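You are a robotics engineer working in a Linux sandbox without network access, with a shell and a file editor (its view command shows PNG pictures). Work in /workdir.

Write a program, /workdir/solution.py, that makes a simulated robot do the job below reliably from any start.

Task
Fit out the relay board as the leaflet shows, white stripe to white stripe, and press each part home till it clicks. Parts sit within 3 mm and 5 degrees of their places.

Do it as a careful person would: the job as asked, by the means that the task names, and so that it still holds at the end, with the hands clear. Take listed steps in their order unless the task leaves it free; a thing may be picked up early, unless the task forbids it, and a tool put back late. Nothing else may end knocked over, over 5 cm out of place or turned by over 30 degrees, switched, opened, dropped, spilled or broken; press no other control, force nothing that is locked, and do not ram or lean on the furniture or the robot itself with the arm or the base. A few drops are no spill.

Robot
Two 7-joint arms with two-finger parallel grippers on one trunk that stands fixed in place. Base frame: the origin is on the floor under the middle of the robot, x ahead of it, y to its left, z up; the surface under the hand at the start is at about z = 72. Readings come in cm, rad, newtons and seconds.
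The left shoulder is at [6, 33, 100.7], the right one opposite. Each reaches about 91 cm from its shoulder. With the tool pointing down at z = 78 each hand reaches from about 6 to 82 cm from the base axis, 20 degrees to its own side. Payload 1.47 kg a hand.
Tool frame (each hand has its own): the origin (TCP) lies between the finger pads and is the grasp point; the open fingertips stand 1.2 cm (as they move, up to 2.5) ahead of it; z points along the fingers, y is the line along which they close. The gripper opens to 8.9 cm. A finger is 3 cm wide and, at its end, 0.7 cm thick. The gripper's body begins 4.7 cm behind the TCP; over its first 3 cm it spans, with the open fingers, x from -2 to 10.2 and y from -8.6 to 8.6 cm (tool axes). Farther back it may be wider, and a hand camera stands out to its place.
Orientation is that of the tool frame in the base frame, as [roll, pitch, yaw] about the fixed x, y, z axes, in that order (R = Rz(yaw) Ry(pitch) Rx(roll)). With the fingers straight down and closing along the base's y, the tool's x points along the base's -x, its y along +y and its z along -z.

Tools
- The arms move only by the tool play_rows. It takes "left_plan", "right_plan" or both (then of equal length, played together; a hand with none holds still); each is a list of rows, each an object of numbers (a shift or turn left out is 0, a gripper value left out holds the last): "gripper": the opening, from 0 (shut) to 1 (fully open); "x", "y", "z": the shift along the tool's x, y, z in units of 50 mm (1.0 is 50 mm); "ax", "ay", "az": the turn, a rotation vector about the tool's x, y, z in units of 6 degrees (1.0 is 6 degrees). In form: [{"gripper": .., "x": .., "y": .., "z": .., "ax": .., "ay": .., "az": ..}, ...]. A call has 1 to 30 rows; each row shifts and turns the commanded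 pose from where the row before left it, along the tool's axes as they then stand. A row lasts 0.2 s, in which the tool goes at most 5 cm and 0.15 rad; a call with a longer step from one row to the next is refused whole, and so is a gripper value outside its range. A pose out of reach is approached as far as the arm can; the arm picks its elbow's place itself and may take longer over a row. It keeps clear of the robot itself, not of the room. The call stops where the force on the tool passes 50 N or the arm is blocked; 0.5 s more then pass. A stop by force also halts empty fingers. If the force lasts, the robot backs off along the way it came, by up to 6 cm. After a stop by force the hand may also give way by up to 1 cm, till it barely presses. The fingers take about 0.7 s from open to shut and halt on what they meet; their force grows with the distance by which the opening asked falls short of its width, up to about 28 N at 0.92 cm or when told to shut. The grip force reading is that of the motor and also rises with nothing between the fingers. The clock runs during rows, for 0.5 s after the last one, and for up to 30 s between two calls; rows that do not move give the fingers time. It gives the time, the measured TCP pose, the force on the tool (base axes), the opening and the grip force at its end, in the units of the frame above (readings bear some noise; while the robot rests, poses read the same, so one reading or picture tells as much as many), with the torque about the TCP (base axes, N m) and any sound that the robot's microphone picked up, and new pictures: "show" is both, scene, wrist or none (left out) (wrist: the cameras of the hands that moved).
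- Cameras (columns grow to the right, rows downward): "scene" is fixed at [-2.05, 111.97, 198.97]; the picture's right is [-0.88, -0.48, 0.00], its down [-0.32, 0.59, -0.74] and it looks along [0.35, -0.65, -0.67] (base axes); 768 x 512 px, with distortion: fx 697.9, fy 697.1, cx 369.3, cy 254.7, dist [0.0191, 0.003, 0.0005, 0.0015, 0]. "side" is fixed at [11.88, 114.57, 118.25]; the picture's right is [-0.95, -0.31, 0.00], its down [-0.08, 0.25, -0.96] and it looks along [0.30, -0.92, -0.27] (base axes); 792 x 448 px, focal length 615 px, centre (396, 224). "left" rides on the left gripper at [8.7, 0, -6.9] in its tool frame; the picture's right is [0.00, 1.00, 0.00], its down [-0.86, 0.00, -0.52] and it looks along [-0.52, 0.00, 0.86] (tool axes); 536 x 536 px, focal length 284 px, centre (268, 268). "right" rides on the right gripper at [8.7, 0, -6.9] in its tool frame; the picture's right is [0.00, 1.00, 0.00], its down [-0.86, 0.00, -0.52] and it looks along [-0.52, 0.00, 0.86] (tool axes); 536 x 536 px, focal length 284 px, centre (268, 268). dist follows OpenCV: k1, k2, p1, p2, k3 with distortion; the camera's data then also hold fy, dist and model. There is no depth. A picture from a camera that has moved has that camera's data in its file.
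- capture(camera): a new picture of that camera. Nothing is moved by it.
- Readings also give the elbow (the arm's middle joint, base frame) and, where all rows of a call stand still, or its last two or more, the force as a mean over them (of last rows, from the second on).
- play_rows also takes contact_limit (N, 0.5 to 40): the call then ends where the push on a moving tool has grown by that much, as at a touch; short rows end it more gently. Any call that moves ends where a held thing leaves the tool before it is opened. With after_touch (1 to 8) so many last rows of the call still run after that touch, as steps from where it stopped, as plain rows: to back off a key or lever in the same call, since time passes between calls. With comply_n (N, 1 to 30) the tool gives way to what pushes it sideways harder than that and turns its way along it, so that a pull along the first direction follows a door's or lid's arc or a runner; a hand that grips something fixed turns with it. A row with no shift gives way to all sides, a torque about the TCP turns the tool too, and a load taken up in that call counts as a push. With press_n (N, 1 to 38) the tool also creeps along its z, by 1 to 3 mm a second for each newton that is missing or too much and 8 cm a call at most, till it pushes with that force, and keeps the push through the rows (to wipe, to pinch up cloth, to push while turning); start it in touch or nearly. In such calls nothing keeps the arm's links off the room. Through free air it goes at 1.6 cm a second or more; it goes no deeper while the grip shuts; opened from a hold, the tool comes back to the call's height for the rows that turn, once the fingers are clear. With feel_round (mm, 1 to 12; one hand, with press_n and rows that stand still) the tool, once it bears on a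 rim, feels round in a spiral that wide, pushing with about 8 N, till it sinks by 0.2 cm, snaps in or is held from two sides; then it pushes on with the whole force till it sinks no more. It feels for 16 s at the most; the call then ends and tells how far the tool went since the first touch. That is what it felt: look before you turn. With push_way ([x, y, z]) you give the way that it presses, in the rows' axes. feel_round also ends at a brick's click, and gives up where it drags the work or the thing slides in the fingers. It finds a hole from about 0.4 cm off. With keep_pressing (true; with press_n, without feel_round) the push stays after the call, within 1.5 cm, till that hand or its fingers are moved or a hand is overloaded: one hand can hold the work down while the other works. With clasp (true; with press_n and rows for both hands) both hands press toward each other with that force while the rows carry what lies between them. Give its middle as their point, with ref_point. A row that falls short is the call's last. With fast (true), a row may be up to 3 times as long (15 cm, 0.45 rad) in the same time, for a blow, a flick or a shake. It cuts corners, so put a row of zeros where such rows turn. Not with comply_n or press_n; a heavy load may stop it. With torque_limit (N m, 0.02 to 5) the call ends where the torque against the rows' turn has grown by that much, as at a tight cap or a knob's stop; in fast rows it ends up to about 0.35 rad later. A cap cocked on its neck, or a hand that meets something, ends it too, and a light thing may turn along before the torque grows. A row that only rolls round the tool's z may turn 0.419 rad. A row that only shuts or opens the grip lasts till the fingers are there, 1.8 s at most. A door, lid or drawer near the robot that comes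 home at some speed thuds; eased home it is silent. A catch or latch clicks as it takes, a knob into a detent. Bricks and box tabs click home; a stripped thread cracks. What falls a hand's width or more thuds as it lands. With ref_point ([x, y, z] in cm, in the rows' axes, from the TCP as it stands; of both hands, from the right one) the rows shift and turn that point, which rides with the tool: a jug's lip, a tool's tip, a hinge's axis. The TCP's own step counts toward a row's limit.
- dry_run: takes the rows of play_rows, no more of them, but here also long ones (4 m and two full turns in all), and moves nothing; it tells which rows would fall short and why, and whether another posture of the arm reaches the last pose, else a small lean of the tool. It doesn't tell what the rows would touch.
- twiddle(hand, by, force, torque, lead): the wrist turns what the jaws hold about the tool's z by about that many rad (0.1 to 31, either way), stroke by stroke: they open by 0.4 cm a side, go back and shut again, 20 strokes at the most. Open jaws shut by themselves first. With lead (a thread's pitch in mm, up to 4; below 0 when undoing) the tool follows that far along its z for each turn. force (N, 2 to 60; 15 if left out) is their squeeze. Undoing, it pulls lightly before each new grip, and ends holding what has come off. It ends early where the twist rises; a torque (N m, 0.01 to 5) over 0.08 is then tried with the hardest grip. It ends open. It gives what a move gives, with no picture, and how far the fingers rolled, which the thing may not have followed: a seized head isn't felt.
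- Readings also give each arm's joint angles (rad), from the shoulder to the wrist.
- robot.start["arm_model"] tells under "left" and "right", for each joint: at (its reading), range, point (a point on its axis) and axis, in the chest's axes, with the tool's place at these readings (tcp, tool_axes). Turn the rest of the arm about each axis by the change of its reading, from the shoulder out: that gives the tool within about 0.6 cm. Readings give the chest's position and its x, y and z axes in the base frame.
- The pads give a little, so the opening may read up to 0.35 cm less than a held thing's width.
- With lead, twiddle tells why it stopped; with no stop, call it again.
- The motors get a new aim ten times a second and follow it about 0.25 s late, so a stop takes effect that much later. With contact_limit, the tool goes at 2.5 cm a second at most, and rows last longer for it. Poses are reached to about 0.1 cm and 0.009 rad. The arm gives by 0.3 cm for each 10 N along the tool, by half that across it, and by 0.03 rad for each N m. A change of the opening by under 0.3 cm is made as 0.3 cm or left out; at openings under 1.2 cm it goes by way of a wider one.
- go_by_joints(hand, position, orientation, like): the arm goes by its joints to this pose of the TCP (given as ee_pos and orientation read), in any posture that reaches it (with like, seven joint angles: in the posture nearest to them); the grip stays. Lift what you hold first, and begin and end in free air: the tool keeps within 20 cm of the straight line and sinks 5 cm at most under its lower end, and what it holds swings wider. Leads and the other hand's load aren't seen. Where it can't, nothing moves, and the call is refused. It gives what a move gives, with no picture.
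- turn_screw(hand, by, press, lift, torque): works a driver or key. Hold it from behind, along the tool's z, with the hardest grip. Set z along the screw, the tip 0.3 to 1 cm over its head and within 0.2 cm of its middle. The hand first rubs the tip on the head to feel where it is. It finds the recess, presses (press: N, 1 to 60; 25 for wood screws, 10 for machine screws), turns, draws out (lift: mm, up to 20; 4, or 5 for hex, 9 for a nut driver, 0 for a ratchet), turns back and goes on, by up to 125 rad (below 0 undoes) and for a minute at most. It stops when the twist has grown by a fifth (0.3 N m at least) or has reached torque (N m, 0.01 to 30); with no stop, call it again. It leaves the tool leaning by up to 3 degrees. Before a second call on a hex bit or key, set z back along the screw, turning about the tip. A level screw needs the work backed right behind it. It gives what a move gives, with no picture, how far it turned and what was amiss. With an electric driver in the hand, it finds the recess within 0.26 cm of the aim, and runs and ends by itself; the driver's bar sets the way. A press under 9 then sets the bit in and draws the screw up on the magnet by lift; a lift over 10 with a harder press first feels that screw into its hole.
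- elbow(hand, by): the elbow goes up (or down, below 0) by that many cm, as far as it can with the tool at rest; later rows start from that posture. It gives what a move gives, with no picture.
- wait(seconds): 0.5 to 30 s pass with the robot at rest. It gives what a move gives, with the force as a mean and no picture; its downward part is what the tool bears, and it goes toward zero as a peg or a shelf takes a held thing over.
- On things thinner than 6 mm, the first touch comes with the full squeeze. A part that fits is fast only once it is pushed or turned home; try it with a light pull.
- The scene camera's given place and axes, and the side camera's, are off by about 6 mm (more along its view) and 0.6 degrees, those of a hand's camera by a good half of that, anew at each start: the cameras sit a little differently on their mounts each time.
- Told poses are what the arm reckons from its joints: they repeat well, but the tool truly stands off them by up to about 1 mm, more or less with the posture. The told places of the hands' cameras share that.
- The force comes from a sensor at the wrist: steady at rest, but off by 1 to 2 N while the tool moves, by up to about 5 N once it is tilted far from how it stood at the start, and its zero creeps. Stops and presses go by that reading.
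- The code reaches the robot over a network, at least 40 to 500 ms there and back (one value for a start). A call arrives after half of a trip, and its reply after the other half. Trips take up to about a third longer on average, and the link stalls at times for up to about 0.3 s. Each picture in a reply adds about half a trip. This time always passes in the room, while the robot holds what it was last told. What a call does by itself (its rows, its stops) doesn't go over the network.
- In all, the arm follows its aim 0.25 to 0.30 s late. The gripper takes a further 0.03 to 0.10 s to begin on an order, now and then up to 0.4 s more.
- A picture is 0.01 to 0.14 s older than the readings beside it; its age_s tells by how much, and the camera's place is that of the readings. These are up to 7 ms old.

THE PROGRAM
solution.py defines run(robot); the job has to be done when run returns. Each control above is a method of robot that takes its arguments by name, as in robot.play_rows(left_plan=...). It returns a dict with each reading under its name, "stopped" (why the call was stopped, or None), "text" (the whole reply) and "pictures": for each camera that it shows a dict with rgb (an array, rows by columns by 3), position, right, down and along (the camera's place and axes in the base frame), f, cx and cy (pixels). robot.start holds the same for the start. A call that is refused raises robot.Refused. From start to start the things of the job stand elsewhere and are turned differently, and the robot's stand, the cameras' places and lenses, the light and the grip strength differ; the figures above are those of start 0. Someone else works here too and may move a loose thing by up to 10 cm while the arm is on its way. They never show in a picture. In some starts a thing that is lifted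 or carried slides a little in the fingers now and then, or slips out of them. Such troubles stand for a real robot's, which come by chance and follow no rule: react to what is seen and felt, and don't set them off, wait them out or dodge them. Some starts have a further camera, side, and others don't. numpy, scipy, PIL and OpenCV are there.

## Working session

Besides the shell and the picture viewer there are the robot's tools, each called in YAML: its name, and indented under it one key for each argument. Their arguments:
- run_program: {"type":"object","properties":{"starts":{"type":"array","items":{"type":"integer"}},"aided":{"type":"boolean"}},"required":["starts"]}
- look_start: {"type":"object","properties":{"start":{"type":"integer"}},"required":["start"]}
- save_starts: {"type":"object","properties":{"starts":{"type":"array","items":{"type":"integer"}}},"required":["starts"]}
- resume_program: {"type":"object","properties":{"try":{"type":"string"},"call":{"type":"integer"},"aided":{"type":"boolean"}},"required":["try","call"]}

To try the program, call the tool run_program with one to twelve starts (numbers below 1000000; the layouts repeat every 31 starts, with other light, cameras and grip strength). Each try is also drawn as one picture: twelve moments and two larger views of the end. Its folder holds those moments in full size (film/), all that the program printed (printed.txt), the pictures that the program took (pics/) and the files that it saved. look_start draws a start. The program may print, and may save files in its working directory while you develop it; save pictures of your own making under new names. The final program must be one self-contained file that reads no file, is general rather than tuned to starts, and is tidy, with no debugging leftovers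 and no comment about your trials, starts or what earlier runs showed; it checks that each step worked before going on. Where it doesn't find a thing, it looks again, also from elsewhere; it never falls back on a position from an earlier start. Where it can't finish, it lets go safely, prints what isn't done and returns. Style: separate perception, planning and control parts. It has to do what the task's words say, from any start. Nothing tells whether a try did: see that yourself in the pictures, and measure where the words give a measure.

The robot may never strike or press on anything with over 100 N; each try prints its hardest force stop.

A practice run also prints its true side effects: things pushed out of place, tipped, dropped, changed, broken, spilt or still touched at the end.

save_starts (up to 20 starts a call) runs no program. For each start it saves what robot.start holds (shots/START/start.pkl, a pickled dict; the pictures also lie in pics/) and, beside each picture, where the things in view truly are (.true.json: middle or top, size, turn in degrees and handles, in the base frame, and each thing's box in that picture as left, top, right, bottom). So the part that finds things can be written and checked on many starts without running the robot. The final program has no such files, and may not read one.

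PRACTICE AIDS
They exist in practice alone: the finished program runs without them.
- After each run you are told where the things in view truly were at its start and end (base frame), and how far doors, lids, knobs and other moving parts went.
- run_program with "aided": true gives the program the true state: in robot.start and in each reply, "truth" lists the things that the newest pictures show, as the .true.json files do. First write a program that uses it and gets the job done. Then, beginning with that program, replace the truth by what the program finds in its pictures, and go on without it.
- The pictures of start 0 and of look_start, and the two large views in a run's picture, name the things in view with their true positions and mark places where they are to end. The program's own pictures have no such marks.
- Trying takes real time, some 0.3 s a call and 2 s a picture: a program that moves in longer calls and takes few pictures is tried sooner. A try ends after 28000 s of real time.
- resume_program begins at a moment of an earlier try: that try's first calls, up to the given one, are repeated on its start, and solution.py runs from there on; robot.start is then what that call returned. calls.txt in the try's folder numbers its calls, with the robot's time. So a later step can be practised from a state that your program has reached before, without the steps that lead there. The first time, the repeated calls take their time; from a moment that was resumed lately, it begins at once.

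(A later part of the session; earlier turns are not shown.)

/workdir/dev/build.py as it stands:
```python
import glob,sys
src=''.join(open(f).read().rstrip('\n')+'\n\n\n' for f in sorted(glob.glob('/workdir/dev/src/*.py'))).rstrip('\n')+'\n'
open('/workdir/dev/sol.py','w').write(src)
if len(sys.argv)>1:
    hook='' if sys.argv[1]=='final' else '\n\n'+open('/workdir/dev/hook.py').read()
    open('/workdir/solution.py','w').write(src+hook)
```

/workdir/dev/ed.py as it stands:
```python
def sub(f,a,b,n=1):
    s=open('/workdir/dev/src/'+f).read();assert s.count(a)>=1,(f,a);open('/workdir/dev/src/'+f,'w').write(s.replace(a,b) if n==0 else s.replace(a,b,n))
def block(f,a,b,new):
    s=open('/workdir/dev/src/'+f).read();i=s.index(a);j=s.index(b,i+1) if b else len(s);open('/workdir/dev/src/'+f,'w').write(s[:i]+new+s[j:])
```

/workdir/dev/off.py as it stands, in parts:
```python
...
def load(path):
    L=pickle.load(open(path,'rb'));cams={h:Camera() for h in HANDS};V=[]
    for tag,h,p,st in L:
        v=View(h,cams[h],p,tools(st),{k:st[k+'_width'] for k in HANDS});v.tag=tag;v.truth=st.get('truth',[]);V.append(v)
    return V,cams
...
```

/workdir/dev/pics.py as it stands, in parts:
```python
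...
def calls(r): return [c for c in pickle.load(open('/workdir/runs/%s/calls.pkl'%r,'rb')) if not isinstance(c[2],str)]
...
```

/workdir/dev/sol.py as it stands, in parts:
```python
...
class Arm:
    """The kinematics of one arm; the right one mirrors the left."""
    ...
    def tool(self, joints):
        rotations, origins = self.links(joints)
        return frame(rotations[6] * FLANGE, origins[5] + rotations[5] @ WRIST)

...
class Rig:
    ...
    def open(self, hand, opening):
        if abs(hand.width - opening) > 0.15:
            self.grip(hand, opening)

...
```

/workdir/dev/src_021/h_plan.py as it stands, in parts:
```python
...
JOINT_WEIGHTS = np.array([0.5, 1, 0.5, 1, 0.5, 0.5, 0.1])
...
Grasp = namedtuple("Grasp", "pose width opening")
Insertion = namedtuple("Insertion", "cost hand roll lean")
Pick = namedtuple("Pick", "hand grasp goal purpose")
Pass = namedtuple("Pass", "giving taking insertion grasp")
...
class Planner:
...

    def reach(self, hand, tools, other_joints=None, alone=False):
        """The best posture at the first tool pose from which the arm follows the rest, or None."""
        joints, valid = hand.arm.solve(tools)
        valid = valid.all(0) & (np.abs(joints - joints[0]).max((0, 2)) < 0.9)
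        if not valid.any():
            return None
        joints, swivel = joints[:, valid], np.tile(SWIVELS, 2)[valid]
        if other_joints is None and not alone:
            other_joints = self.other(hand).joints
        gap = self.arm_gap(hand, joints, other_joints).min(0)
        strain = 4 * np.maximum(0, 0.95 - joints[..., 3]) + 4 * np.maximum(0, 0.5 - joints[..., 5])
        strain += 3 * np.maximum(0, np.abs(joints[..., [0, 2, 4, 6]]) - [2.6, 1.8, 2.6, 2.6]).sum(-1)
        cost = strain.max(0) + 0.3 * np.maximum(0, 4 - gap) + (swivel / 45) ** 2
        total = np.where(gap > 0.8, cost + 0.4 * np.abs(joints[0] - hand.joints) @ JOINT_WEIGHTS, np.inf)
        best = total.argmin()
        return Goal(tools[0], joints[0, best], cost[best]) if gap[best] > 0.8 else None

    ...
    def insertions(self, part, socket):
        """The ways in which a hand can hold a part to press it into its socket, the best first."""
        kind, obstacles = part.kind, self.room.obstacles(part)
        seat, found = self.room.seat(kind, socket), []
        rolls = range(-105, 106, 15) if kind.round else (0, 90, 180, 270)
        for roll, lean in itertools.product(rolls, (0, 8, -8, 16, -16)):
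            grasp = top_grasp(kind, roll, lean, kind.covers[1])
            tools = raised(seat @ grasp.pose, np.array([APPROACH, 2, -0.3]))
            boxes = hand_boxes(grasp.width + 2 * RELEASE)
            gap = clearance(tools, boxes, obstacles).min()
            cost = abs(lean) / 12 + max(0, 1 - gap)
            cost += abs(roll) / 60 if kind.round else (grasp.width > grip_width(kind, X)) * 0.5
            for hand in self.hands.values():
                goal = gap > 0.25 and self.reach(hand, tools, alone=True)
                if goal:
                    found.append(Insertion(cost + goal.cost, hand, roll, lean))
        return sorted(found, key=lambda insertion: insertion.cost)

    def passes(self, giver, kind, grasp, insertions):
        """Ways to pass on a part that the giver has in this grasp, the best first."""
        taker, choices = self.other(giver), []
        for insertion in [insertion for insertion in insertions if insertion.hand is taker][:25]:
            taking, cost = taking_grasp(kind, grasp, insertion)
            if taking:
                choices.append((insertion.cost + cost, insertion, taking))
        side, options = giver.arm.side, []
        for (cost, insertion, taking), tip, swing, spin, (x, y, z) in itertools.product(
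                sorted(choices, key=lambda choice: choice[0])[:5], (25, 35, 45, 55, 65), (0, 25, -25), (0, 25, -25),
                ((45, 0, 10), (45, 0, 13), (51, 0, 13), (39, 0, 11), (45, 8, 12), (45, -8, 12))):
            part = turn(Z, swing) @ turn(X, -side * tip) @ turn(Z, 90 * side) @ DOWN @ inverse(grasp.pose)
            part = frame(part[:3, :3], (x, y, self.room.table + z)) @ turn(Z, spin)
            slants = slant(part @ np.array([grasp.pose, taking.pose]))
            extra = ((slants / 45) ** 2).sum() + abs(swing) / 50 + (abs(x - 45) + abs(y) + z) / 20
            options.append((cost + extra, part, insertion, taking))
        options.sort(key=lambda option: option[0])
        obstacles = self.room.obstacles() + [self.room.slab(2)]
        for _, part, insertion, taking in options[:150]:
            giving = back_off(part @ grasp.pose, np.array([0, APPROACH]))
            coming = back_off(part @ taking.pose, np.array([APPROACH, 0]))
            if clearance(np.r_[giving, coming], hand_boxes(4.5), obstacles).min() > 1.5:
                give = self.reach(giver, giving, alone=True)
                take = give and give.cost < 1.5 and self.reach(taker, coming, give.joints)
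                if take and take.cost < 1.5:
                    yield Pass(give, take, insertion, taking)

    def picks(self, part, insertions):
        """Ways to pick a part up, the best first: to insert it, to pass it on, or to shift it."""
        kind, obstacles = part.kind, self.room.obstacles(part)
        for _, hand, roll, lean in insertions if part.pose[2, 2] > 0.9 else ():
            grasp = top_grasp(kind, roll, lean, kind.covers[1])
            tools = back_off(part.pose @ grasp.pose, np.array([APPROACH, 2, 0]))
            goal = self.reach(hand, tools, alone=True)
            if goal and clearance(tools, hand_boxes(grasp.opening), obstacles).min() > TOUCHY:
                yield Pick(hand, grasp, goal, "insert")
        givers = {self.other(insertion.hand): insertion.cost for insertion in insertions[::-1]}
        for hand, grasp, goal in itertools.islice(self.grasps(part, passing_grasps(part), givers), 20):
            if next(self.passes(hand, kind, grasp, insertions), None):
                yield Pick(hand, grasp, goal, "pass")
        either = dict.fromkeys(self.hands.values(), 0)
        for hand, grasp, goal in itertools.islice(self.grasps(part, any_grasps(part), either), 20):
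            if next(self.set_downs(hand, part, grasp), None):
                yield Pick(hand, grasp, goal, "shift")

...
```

```bash
cd /workdir/dev; cat > t23.py <<'EOF'
import pickle,glob,numpy as np,sol as m,cv2
np.set_printoptions(precision=1,suppress=True,linewidth=200)
tot=0;hi=0
for d in sorted(glob.glob('../runs/02[0-2]*/calls.pkl')):
    C=[c for c in pickle.load(open(d,'rb')) if not isinstance(c[2],str)];st=C[0][2];arms={h:m.Arm(1 if h=='left' else -1,st['chest position']) for h in m.HANDS};last=st
    for i,(n,k,r) in enumerate(C[1:]):
        if n=='capture': continue
        if n=='go_by_joints':
            h=k['hand']
            if last[h+'_gripper_force']>8 and .5<last[h+'_width']<4.5:
                p=arms[h].tool(np.linspace(last[h+'_joint angles'],r[h+'_joint angles'],40))[:,:3,3]
                if p[:,2].max()>97: print(d[8:19],i+1,h[0],p[0],p[-1],'%.0f'%p[:,2].max(),np.array(last[h+'_joint angles']),np.array(r[h+'_joint angles']))
        last=r
EOF
python t23.py
```

```text
020_start16 159 l [44.1  2.3 83.8] [ 52.1 -11.6 117.7] 118 [-1.2 -0.4  1.8  2.5  2.   0.7 -0.4] [-0.2  0.3  0.9  1.6  0.8  1.   0.3]
020_start16 160 l [ 52.1 -11.6 117.7] [ 63.8 -15.2  85. ] 118 [-0.2  0.3  0.9  1.6  0.8  1.   0.3] [ 0.7  1.   0.   0.9 -0.2  1.   0.8]
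020_start19 157 l [44.4  1.8 84.3] [ 50.2  -6.5 117.6] 118 [-1.3 -0.4  1.9  2.4  1.8  0.6 -0.3] [-0.9  0.2  1.5  1.8  0.8  0.9  0.3]
020_start19 158 l [ 50.2  -6.5 117.6] [ 63.9 -14.9  85. ] 118 [-0.9  0.2  1.5  1.8  0.8  0.9  0.3] [ 0.7  1.   0.   0.9 -0.2  1.   0.8]
020_start22 59 l [44.5  1.9 84. ] [47.5 11.6 98.7] 100 [-1.3 -0.5  1.8  2.4  1.8  1.  -0.8] [ 0.5 -0.1  0.   2.1 -0.1  1.   0.5]
020_start22 60 l [47.5 11.6 98.7] [69.1  1.2 84.8] 99 [ 0.5 -0.1  0.   2.1 -0.1  1.   0.5] [ 0.5  0.9  0.   1.1 -0.1  1.   0.5]
020_start22 306 l [44.4  2.1 84.3] [ 48.3  -5.7 116.2] 116 [-1.3 -0.4  1.9  2.4  1.8  0.7 -0. ] [-1.   0.2  1.6  1.8  0.7  1.   0.6]
020_start22 307 l [ 48.3  -5.7 116.2] [ 62.1 -14.   85.6] 117 [-1.   0.2  1.6  1.8  0.7  1.   0.6] [ 0.8  1.  -0.   0.9 -0.3  1.1  1.1]
021_start23 126 l [44.7  1.9 84. ] [ 51.   -7.3 119. ] 119 [-1.4 -0.5  1.8  2.4  1.8  1.  -0.8] [-0.4  0.2  1.   1.6  0.8  1.1  0.1]
021_start23 127 l [ 51.   -7.3 119. ] [64.1 -9.8 84.9] 119 [-0.4  0.2  1.   1.6  0.8  1.1  0.1] [ 0.7  1.  -0.   1.  -0.1  1.1  0.7]
021_start26 92 l [44.8  2.  84. ] [47.7 11.1 98.9] 100 [-1.4 -0.5  1.8  2.4  1.8  1.  -0.7] [ 0.5 -0.1  0.1  2.1 -0.1  1.   0.5]
021_start26 93 l [47.7 11.1 98.9] [69.1  0.7 84.8] 99 [ 0.5 -0.1  0.1  2.1 -0.1  1.   0.5] [ 0.5  0.9  0.   1.1 -0.1  1.   0.5]
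021_start28 94 l [44.5  2.  83.9] [47.6 11.2 98.8] 100 [-1.4 -0.5  1.8  2.4  1.8  1.  -0.8] [ 0.5 -0.1  0.   2.1 -0.1  1.   0.5]
021_start28 95 l [47.6 11.2 98.8] [69.   0.6 84.7] 99 [ 0.5 -0.1  0.   2.1 -0.1  1.   0.5] [ 0.5  0.9  0.   1.1 -0.1  1.   0.5]
021_start30 105 l [44.7  2.  84. ] [ 51.   -7.1 118.5] 119 [-1.4 -0.5  1.8  2.4  1.8  1.  -0.8] [-0.4  0.2  1.   1.6  0.8  1.1  0.1]
021_start30 106 l [ 51.   -7.1 118.5] [64.2 -9.3 84.7] 118 [-0.4  0.2  1.   1.6  0.8  1.1  0.1] [ 0.7  0.9  0.   1.  -0.1  1.1  0.7]
021_start30 139 l [44.5  2.3 84.1] [ 52.1 -10.5 117.3] 118 [-1.3 -0.4  1.8  2.5  1.9  0.8 -0.4] [-0.3  0.3  1.   1.6  0.7  1.   0.4]
021_start30 140 l [ 52.1 -10.5 117.3] [ 63.8 -14.7  84.8] 117 [-0.3  0.3  1.   1.6  0.7  1.   0.4] [ 0.7  1.   0.   0.9 -0.2  1.   0.8]
022_start31 91 l [44.5  2.3 83.9] [47.6 11.2 98.8] 99 [-1.4 -0.5  1.8  2.4  1.8  1.1 -0.8] [ 0.5 -0.1  0.   2.1 -0.1  1.   0.6]
022_start31 92 l [47.6 11.2 98.8] [69.1  0.8 84.7] 99 [ 0.5 -0.1  0.   2.1 -0.1  1.   0.6] [ 0.5  0.9  0.   1.1 -0.1  1.   0.5]
022_start31 192 l [44.4  2.2 84.1] [ 55.   -8.4 119.1] 120 [-1.3 -0.4  1.8  2.5  1.9  0.8 -0.4] [-0.2  0.3  0.8  1.5  0.8  1.   0.3]
022_start31 193 l [ 55.   -8.4 119.1] [ 68.8 -10.1  85. ] 119 [-0.2  0.3  0.8  1.5  0.8  1.   0.3] [ 0.6  1.1  0.   0.8 -0.2  1.   0.7]
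022_start33 91 l [44.8  2.2 83.8] [47.6 11.2 98.7] 100 [-1.4 -0.5  1.8  2.4  1.8  1.  -0.8] [ 0.5 -0.1  0.   2.1 -0.1  1.   0.6]
022_start33 92 l [47.6 11.2 98.7] [69.2  0.7 84.8] 99 [ 0.5 -0.1  0.   2.1 -0.1  1.   0.6] [ 0.5  0.9  0.   1.1 -0.1  1.   0.5]
022_start33 156 l [44.5  2.1 84.1] [ 52.   -4.5 119.1] 119 [-1.2 -0.4  1.8  2.4  1.8  0.7 -0.3] [-0.8  0.1  1.3  1.7  1.   1.   0.2]
022_start33 157 l [ 52.   -4.5 119.1] [ 68.9 -10.1  85. ] 120 [-0.8  0.1  1.3  1.7  1.   1.   0.2] [ 0.6  1.1  0.   0.8 -0.2  1.   0.7]
022_start38 291 r [45.  -1.6 84.7] [ 50.3  -9.1 104.1] 104 [-1.4 -0.6  1.8  2.3  1.4  1.1  2.8] [-0.9 -0.2  1.1  2.   0.7  1.1  1.5]
022_start38 292 r [ 50.3  -9.1 104.1] [ 57.8 -23.9  85.8] 104 [-0.9 -0.2  1.1  2.   0.7  1.1  1.5] [-0.2  0.3  0.4  2.  -0.2  0.9  0.3]
022_start40 106 l [44.6  2.  84. ] [47.6 11.3 98.8] 100 [-1.4 -0.5  1.8  2.4  1.8  1.  -0.8] [ 0.5 -0.1  0.   2.1 -0.1  1.   0.5]
022_start40 107 l [47.6 11.3 98.8] [69.2  0.7 84.9] 99 [ 0.5 -0.1  0.   2.1 -0.1  1.   0.5] [ 0.5  0.9  0.   1.1 -0.1  1.   0.5]
022_start44 93 l [44.6  1.8 84.2] [ 50.8  -7.3 118.4] 118 [-1.3 -0.5  1.8  2.4  1.8  1.  -0.8] [-0.5  0.2  1.   1.6  0.8  1.1  0.1]
022_start44 94 l [ 50.8  -7.3 118.4] [64.2 -9.3 84.9] 118 [-0.5  0.2  1.   1.6  0.8  1.1  0.1] [ 0.6  0.9  0.   1.  -0.1  1.1  0.7]
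022_start44 271 r [45.1 -1.6 84.4] [ 49.   -6.7 104.8] 105 [-1.4 -0.6  1.8  2.3  1.5  1.1  2.8] [-0.5 -0.1  0.9  2.   0.6  1.1  1.8]
022_start44 272 r [ 49.   -6.7 104.8] [ 58.  -18.9  85.7] 105 [-0.5 -0.1  0.9  2.   0.6  1.1  1.8] [-0.1  0.4  0.3  1.9 -0.2  0.9  0.6]
022_start51 91 l [44.5  2.1 83.8] [ 50.   -6.8 118.9] 119 [-1.4 -0.6  1.8  2.4  1.9  1.1 -0.7] [-0.2  0.2  0.7  1.6  0.9  1.2  0.1]
022_start51 92 l [ 50.   -6.8 118.9] [64.2 -9.3 84.9] 119 [-0.2  0.2  0.7  1.6  0.9  1.2  0.1] [ 0.7  0.9  0.   1.  -0.1  1.1  0.7]
022_start51 275 l [44.6  2.1 84.2] [42.2 -0.2 99.6] 101 [-1.4 -0.5  1.8  2.4  1.8  1.  -1.2] [ 0.7 -0.   0.1  2.  -0.1  1.   0.5]
022_start51 276 l [42.2 -0.2 99.6] [ 57.6 -18.7  85.6] 100 [ 0.7 -0.   0.1  2.  -0.1  1.   0.5] [ 0.8  1.   0.   0.9 -0.1  1.2  0.6]
```

```bash
cd /workdir/dev; cat > e11.py <<'EOF'
from ed import *
f='h_plan.py'
sub(f,'"cost hand roll lean")','"cost hand roll lean joints")')
sub(f,'''    def reach(self, hand, tools, other_joints=None, alone=False):
        """The best posture at the first tool pose from which the arm follows the rest, or None."""
''','''    def reach(self, hand, tools, other_joints=None, alone=False, like=None):
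        """The best posture at the first tool pose from which the arm follows the rest, or None.

        It keeps clear of the other arm, as that stands or in other_joints, unless it is alone.
        It is near to the posture like, or else to the present one.
        """
''')
sub(f,'''        total = np.where(gap > 0.8, cost + 0.4 * np.abs(joints[0] - hand.joints) @ JOINT_WEIGHTS, np.inf)
        best = total.argmin()
''','''        travel = np.abs(joints[0] - (hand.joints if like is None else like)) @ JOINT_WEIGHTS
        best = np.where(gap > 0.8, cost + 0.4 * travel, np.inf).argmin()
''')
sub(f,'Insertion(cost + goal.cost, hand, roll, lean)','Insertion(cost + goal.cost, hand, roll, lean, goal.joints)')
sub(f,'''                take = give and give.cost < 1.5 and self.reach(taker, coming, give.joints)
                if take and take.cost < 1.5:
                    yield Pass(give, take, insertion, taking)
''','''                if give and give.cost < 1.5:
                    take = self.reach(taker, coming, give.joints, like=insertion.joints)
                    if take and take.cost < 1.5:
                        yield Pass(give, take, insertion, taking)
''')
sub(f,'for _, hand, roll, lean in insertions if','for _, hand, roll, lean, _ in insertions if')
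EOF
python e11.py; python build.py; awk 'length>100{print FILENAME":"FNR": "$0}' src/*.py
```

```text
src/a_geometry.py:121:             np.abs((axes * offset[..., None]).sum(1)) - half_b - (spread * half_a[..., None]).sum(1)]
src/b_models.py:101:         self.blades = [span((a - dx, a + dx), (b - dy, b + dy), (-self.top - BLADE_LENGTH, -self.top),
src/b_models.py:135:                 self.add_skin(carry(box.pose, grid), side * np.eye(3)[axis], area / len(grid), paint)
src/b_models.py:163:         self.hull = [Box(turn(Z, angle), np.array(facet), "part") for angle in np.arange(0, 180, 22.5)]
src/b_models.py:165:         for ring, z, sign in ((radius, -top, 0), (radius - chamfer, top - chamfer, 0), (disc, top, 1)):
src/b_models.py:167:         for ring, z, area in ((0.4 * radius, -top, 0.2), (0.8 * radius, -top, 0.39), (radius, top, 0.15)):
src/b_models.py:177:         self.stripe = np.concatenate([np.c_[radius * out + z * top * Z, out] for z in (-0.6, 0, 0.6)]
src/b_models.py:178:                                      + [np.c_[(radius + disc) / 2 * out + top * Z, unit(out / 3 + Z)]])
src/b_models.py:181:         """The pose, or its twin if the part has no stripe and that is nearer to what is expected."""
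src/b_models.py:211:          blades=[(0, 0.5, 0.25, 0.04), (0, -0.6, 0.04, 0.25)], stripe=27, chamfer=0.06, disc=1.175))}
src/c_vision.py:57:         """The likeliest point on the ray of a seen one, given where it is expected and how surely."""
src/c_vision.py:132:     outline, seen, pixels, along = outline[usable], seen[usable], pixels[usable], unit(along[usable])
src/c_vision.py:155:             change, slide, offset, weight = edge_equations(view, pose, outline_of(view, pose), reach)
src/d_room.py:16:         around = [cv2.GaussianBlur(layer, (0, 0), 4 * blur) for layer in (bright * is_open, is_open)]
src/d_room.py:18:         cues.append(cv2.GaussianBlur(np.dstack([green * is_open, brighter * is_open]), (0, 0), blur))
src/d_room.py:100:         return shift(x[:3]) @ turn(Z, np.degrees(x[3])), dict(zip(cameras, twist(x[4:].reshape(-1, 6))))
src/d_room.py:118:                 tops = view.project(carry(fit.pose, np.array([(x - 1.2, y - 1, 0) for x, y in SOCKETS.values()])))
src/e_parts.py:54:         return at, (kept == pixels).all(-1) & (seen[..., 2] < self.depth[at] + 0.4) & (seen[..., 2] > 2)
src/e_parts.py:224:         firsts = [climb(self.score, rivals[sector == s], NUDGE, self.rng, 3, 60) for s in set(sector)]
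src/e_parts.py:226:         finals = [climb(self.score, p[None], 0.7 * NUDGE, self.rng, 4, 80)[0] for p, _ in firsts[:3]]
src/e_parts.py:245:                 points, ahead = (carry(each, outline[:, :3] + k * outline[:, 3:6]) for k in (0, 0.01))
src/e_parts.py:252:         return [shift(moves[j, k]) @ turned[i] for i, j, k in peaks[np.argsort(-match[tuple(peaks.T)])[:6]]]
src/e_parts.py:293:         in_sight = view.inside(view.project(around), 8) & ~hidden(around, view.eye, known + view.hands)
src/f_scene.py:62:         fit = fit_part(part.kind, seat, views, self.known(part), (6, 4, 2, 1.5), [0.1] * 3 + [0.015] * 3)
src/f_scene.py:102:                 self.clutter.append(span(x[[run.start, run.stop - 1], 0], y[0, j] + np.array([0, 2.5]),
src/f_scene.py:119:             grid = self.grid + np.multiply.outer(kind.half.min() + np.array([0.3, 1.6, 3]), Z)[:, None, None]
src/g_arm.py:76:             rise, fall = (np.arccos(np.clip((a * a + length ** 2 - b * b) / (2 * a * length), -1, 1))
src/h_plan.py:69:     rolls = np.arange(0, 360, 10) if kind.round else np.add.outer((0, 90, 180, 270), (0, -5, 5, -10, 10))
src/h_plan.py:80:         faces = [ground_grid((0.05 - deep, deep), (0.05 - kind.top, kind.top), side * width / 2, 0.1)
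src/h_plan.py:141:             tool = shift(36, 33 * hand.arm.side, room.table + 26) @ turn(Z, 140 * hand.arm.side) @ DOWN
src/h_plan.py:150:         boxes = [box for box in self.room.obstacles() if box.pose[2, 3] + box.half[2] > self.room.table + 9]
src/h_plan.py:154:             between_arms = np.linalg.norm(balls[..., None, :] - other.arm.balls(other_joints), axis=-1)
src/h_plan.py:155:             hand_gaps = [box_distance(b, balls) for b in placed(other.arm.tool(other_joints), other.boxes)]
src/h_plan.py:156:             gaps = np.min([gaps, (between_arms - BALLS[:, 4]).min(-1) - 2, np.min(hand_gaps, 0) - 1], 0)
src/h_plan.py:174:         strain += 3 * np.maximum(0, np.abs(joints[..., [0, 2, 4, 6]]) - [2.6, 1.8, 2.6, 2.6]).sum(-1)
src/h_plan.py:219:             moves = [back * inward + up * Z for back, up in ((0, 5), (6, 5), (4, 12), (14, 10), (24, 14))]
src/h_plan.py:227:         paths = [(0, i, 1) for i in vias] + [(0, *pair, 1) for pair in itertools.permutations(vias, 2)]
src/h_plan.py:228:         paths.sort(key=lambda path: len(path) + np.abs(np.diff([stops[i] for i in path], axis=0)).sum())
src/h_plan.py:246:             cost += 10 * np.maximum(0, 0.65 - np.linalg.norm(rays - unit(view.eye - target), axis=1))
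src/h_plan.py:281:                 sorted(choices, key=lambda choice: choice[0])[:5], (25, 35, 45, 55, 65), (0, 25, -25), (0, 25, -25),
src/h_plan.py:283:             part = turn(Z, swing) @ turn(X, -side * tip) @ turn(Z, 90 * side) @ DOWN @ inverse(grasp.pose)
src/h_plan.py:310:         for hand, grasp, goal in itertools.islice(self.grasps(part, passing_grasps(part), givers), 20):
src/h_plan.py:331:                 gap = np.min([shut] + [clearance(back_off(tools[rows], distance), boxes, obstacles, 0.6)
src/h_plan.py:334:                 options += [(c + extra, i, hand, width + 2 * spare) for c, i, g in zip(cost, rows, gap)
src/h_plan.py:353:         return clearance(raised(tool, np.array([0, 8.0])), hand_boxes(FULL_OPEN), resting, 4.0).min() > 3.5
src/h_plan.py:364:         lowest = kind.half[0] if kind.round and not up[2] else -carry(flat, kind.corners)[:, 2].min()
src/h_plan.py:376:             if clearance(tools, boxes, room.obstacles(part)).min() > 0.5 and self.clear_of_rest(hand, tool):
src/j_job.py:9: BOARD_LOOKS = [((0, 3, 0), 180, 26), ((0, 3, 0), 90, 22), ((-3, 4, 0), 15, 21), ((-2, 4, 0), -90, 24)]
src/j_job.py:12: CLOSE_LOOKS = [((x, y, -2), yaw, 24) for x, y in ((-24, 8), (-20, 30), (0, 34), (12, 20), (-2, 18), (4, 5))
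src/j_job.py:147:                                  if other is not part and np.linalg.norm(other.place - part.place) < 9])
src/j_job.py:157:         pose = self.room.finder(part.kind, expected[:3, 3], views, part).pinched(expected, hand.tool)
src/j_job.py:244:             if grasp and apart(back_off(giver.load_pose @ grasp.pose, APPROACH), taker.tool)[1] < 22:
src/j_job.py:269:         if self.rig.slide(hand, raised(seat @ hand.load.grasp.pose, HOVER), step=1.5, contact_limit=6):
src/j_job.py:277:         mouth, seen = (carry(board, np.r_[SOCKETS[socket], 0]) for board in (self.room.board, fit.pose))
src/j_job.py:284:         tools = raised(self.room.seat(part.kind, socket) @ grasp.pose, np.array([APPROACH, 2, -0.3]))
src/j_job.py:357:             other = min(others, key=lambda other: np.linalg.norm(other.place - place) + other.failures)
src/j_job.py:366:         part = min(room.loose(kind), key=lambda part: (not room.stands_in(part, socket), part.failures))
```

```bash
cd /workdir/dev; ls; wc -l src/*.py; awk 'length>100{print FILENAME":"FNR": "$0}' src/*.py | wc -l
```

```text
__pycache__
a.png
b.png
base.py
board0.pkl
build.py
cal.pkl
col.pkl
e1.py
e10.py
e11.py
e2.py
e3.py
e4.py
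e5.py
e6.py
e7.py
e8.py
e9.py
ed.py
exp.py
exp2.py
f1.pkl
f2.pkl
g1.txt
g2.txt
grab.py
hook.py
inst.pkl
kin.py
kin0.py
lay.py
ld.py
leaf.py
lg.sh
loads
meas.py
measboard.py
measfing.py
measpart.py
measslot.py
off.py
ortho.py
pics.py
prof.py
r1.py
r2.py
replay.py
room.pkl
sb.sh
scene0.png
scene1.png
scene2.png
sheet.py
sol.py
src
src_021
summ.py
t1.py
t10.py
t10b.py
t11.py
t12.py
t13.py
t14.py
t15.py
t16.py
t17.py
t18.py
t19.py
t2.py
t20.py
t21.py
t22.py
t23.py
t3.py
t3b.py
t4.py
t5.py
t6.py
t7.py
t8.py
t9.py
v.py
w0.png
w1.png
   175 src/a_geometry.py
   211 src/b_models.py
   176 src/c_vision.py
   164 src/d_room.py
   299 src/e_parts.py
   155 src/f_scene.py
    89 src/g_arm.py
   379 src/h_plan.py
   134 src/i_control.py
   441 src/j_job.py
  2223 total
57
```

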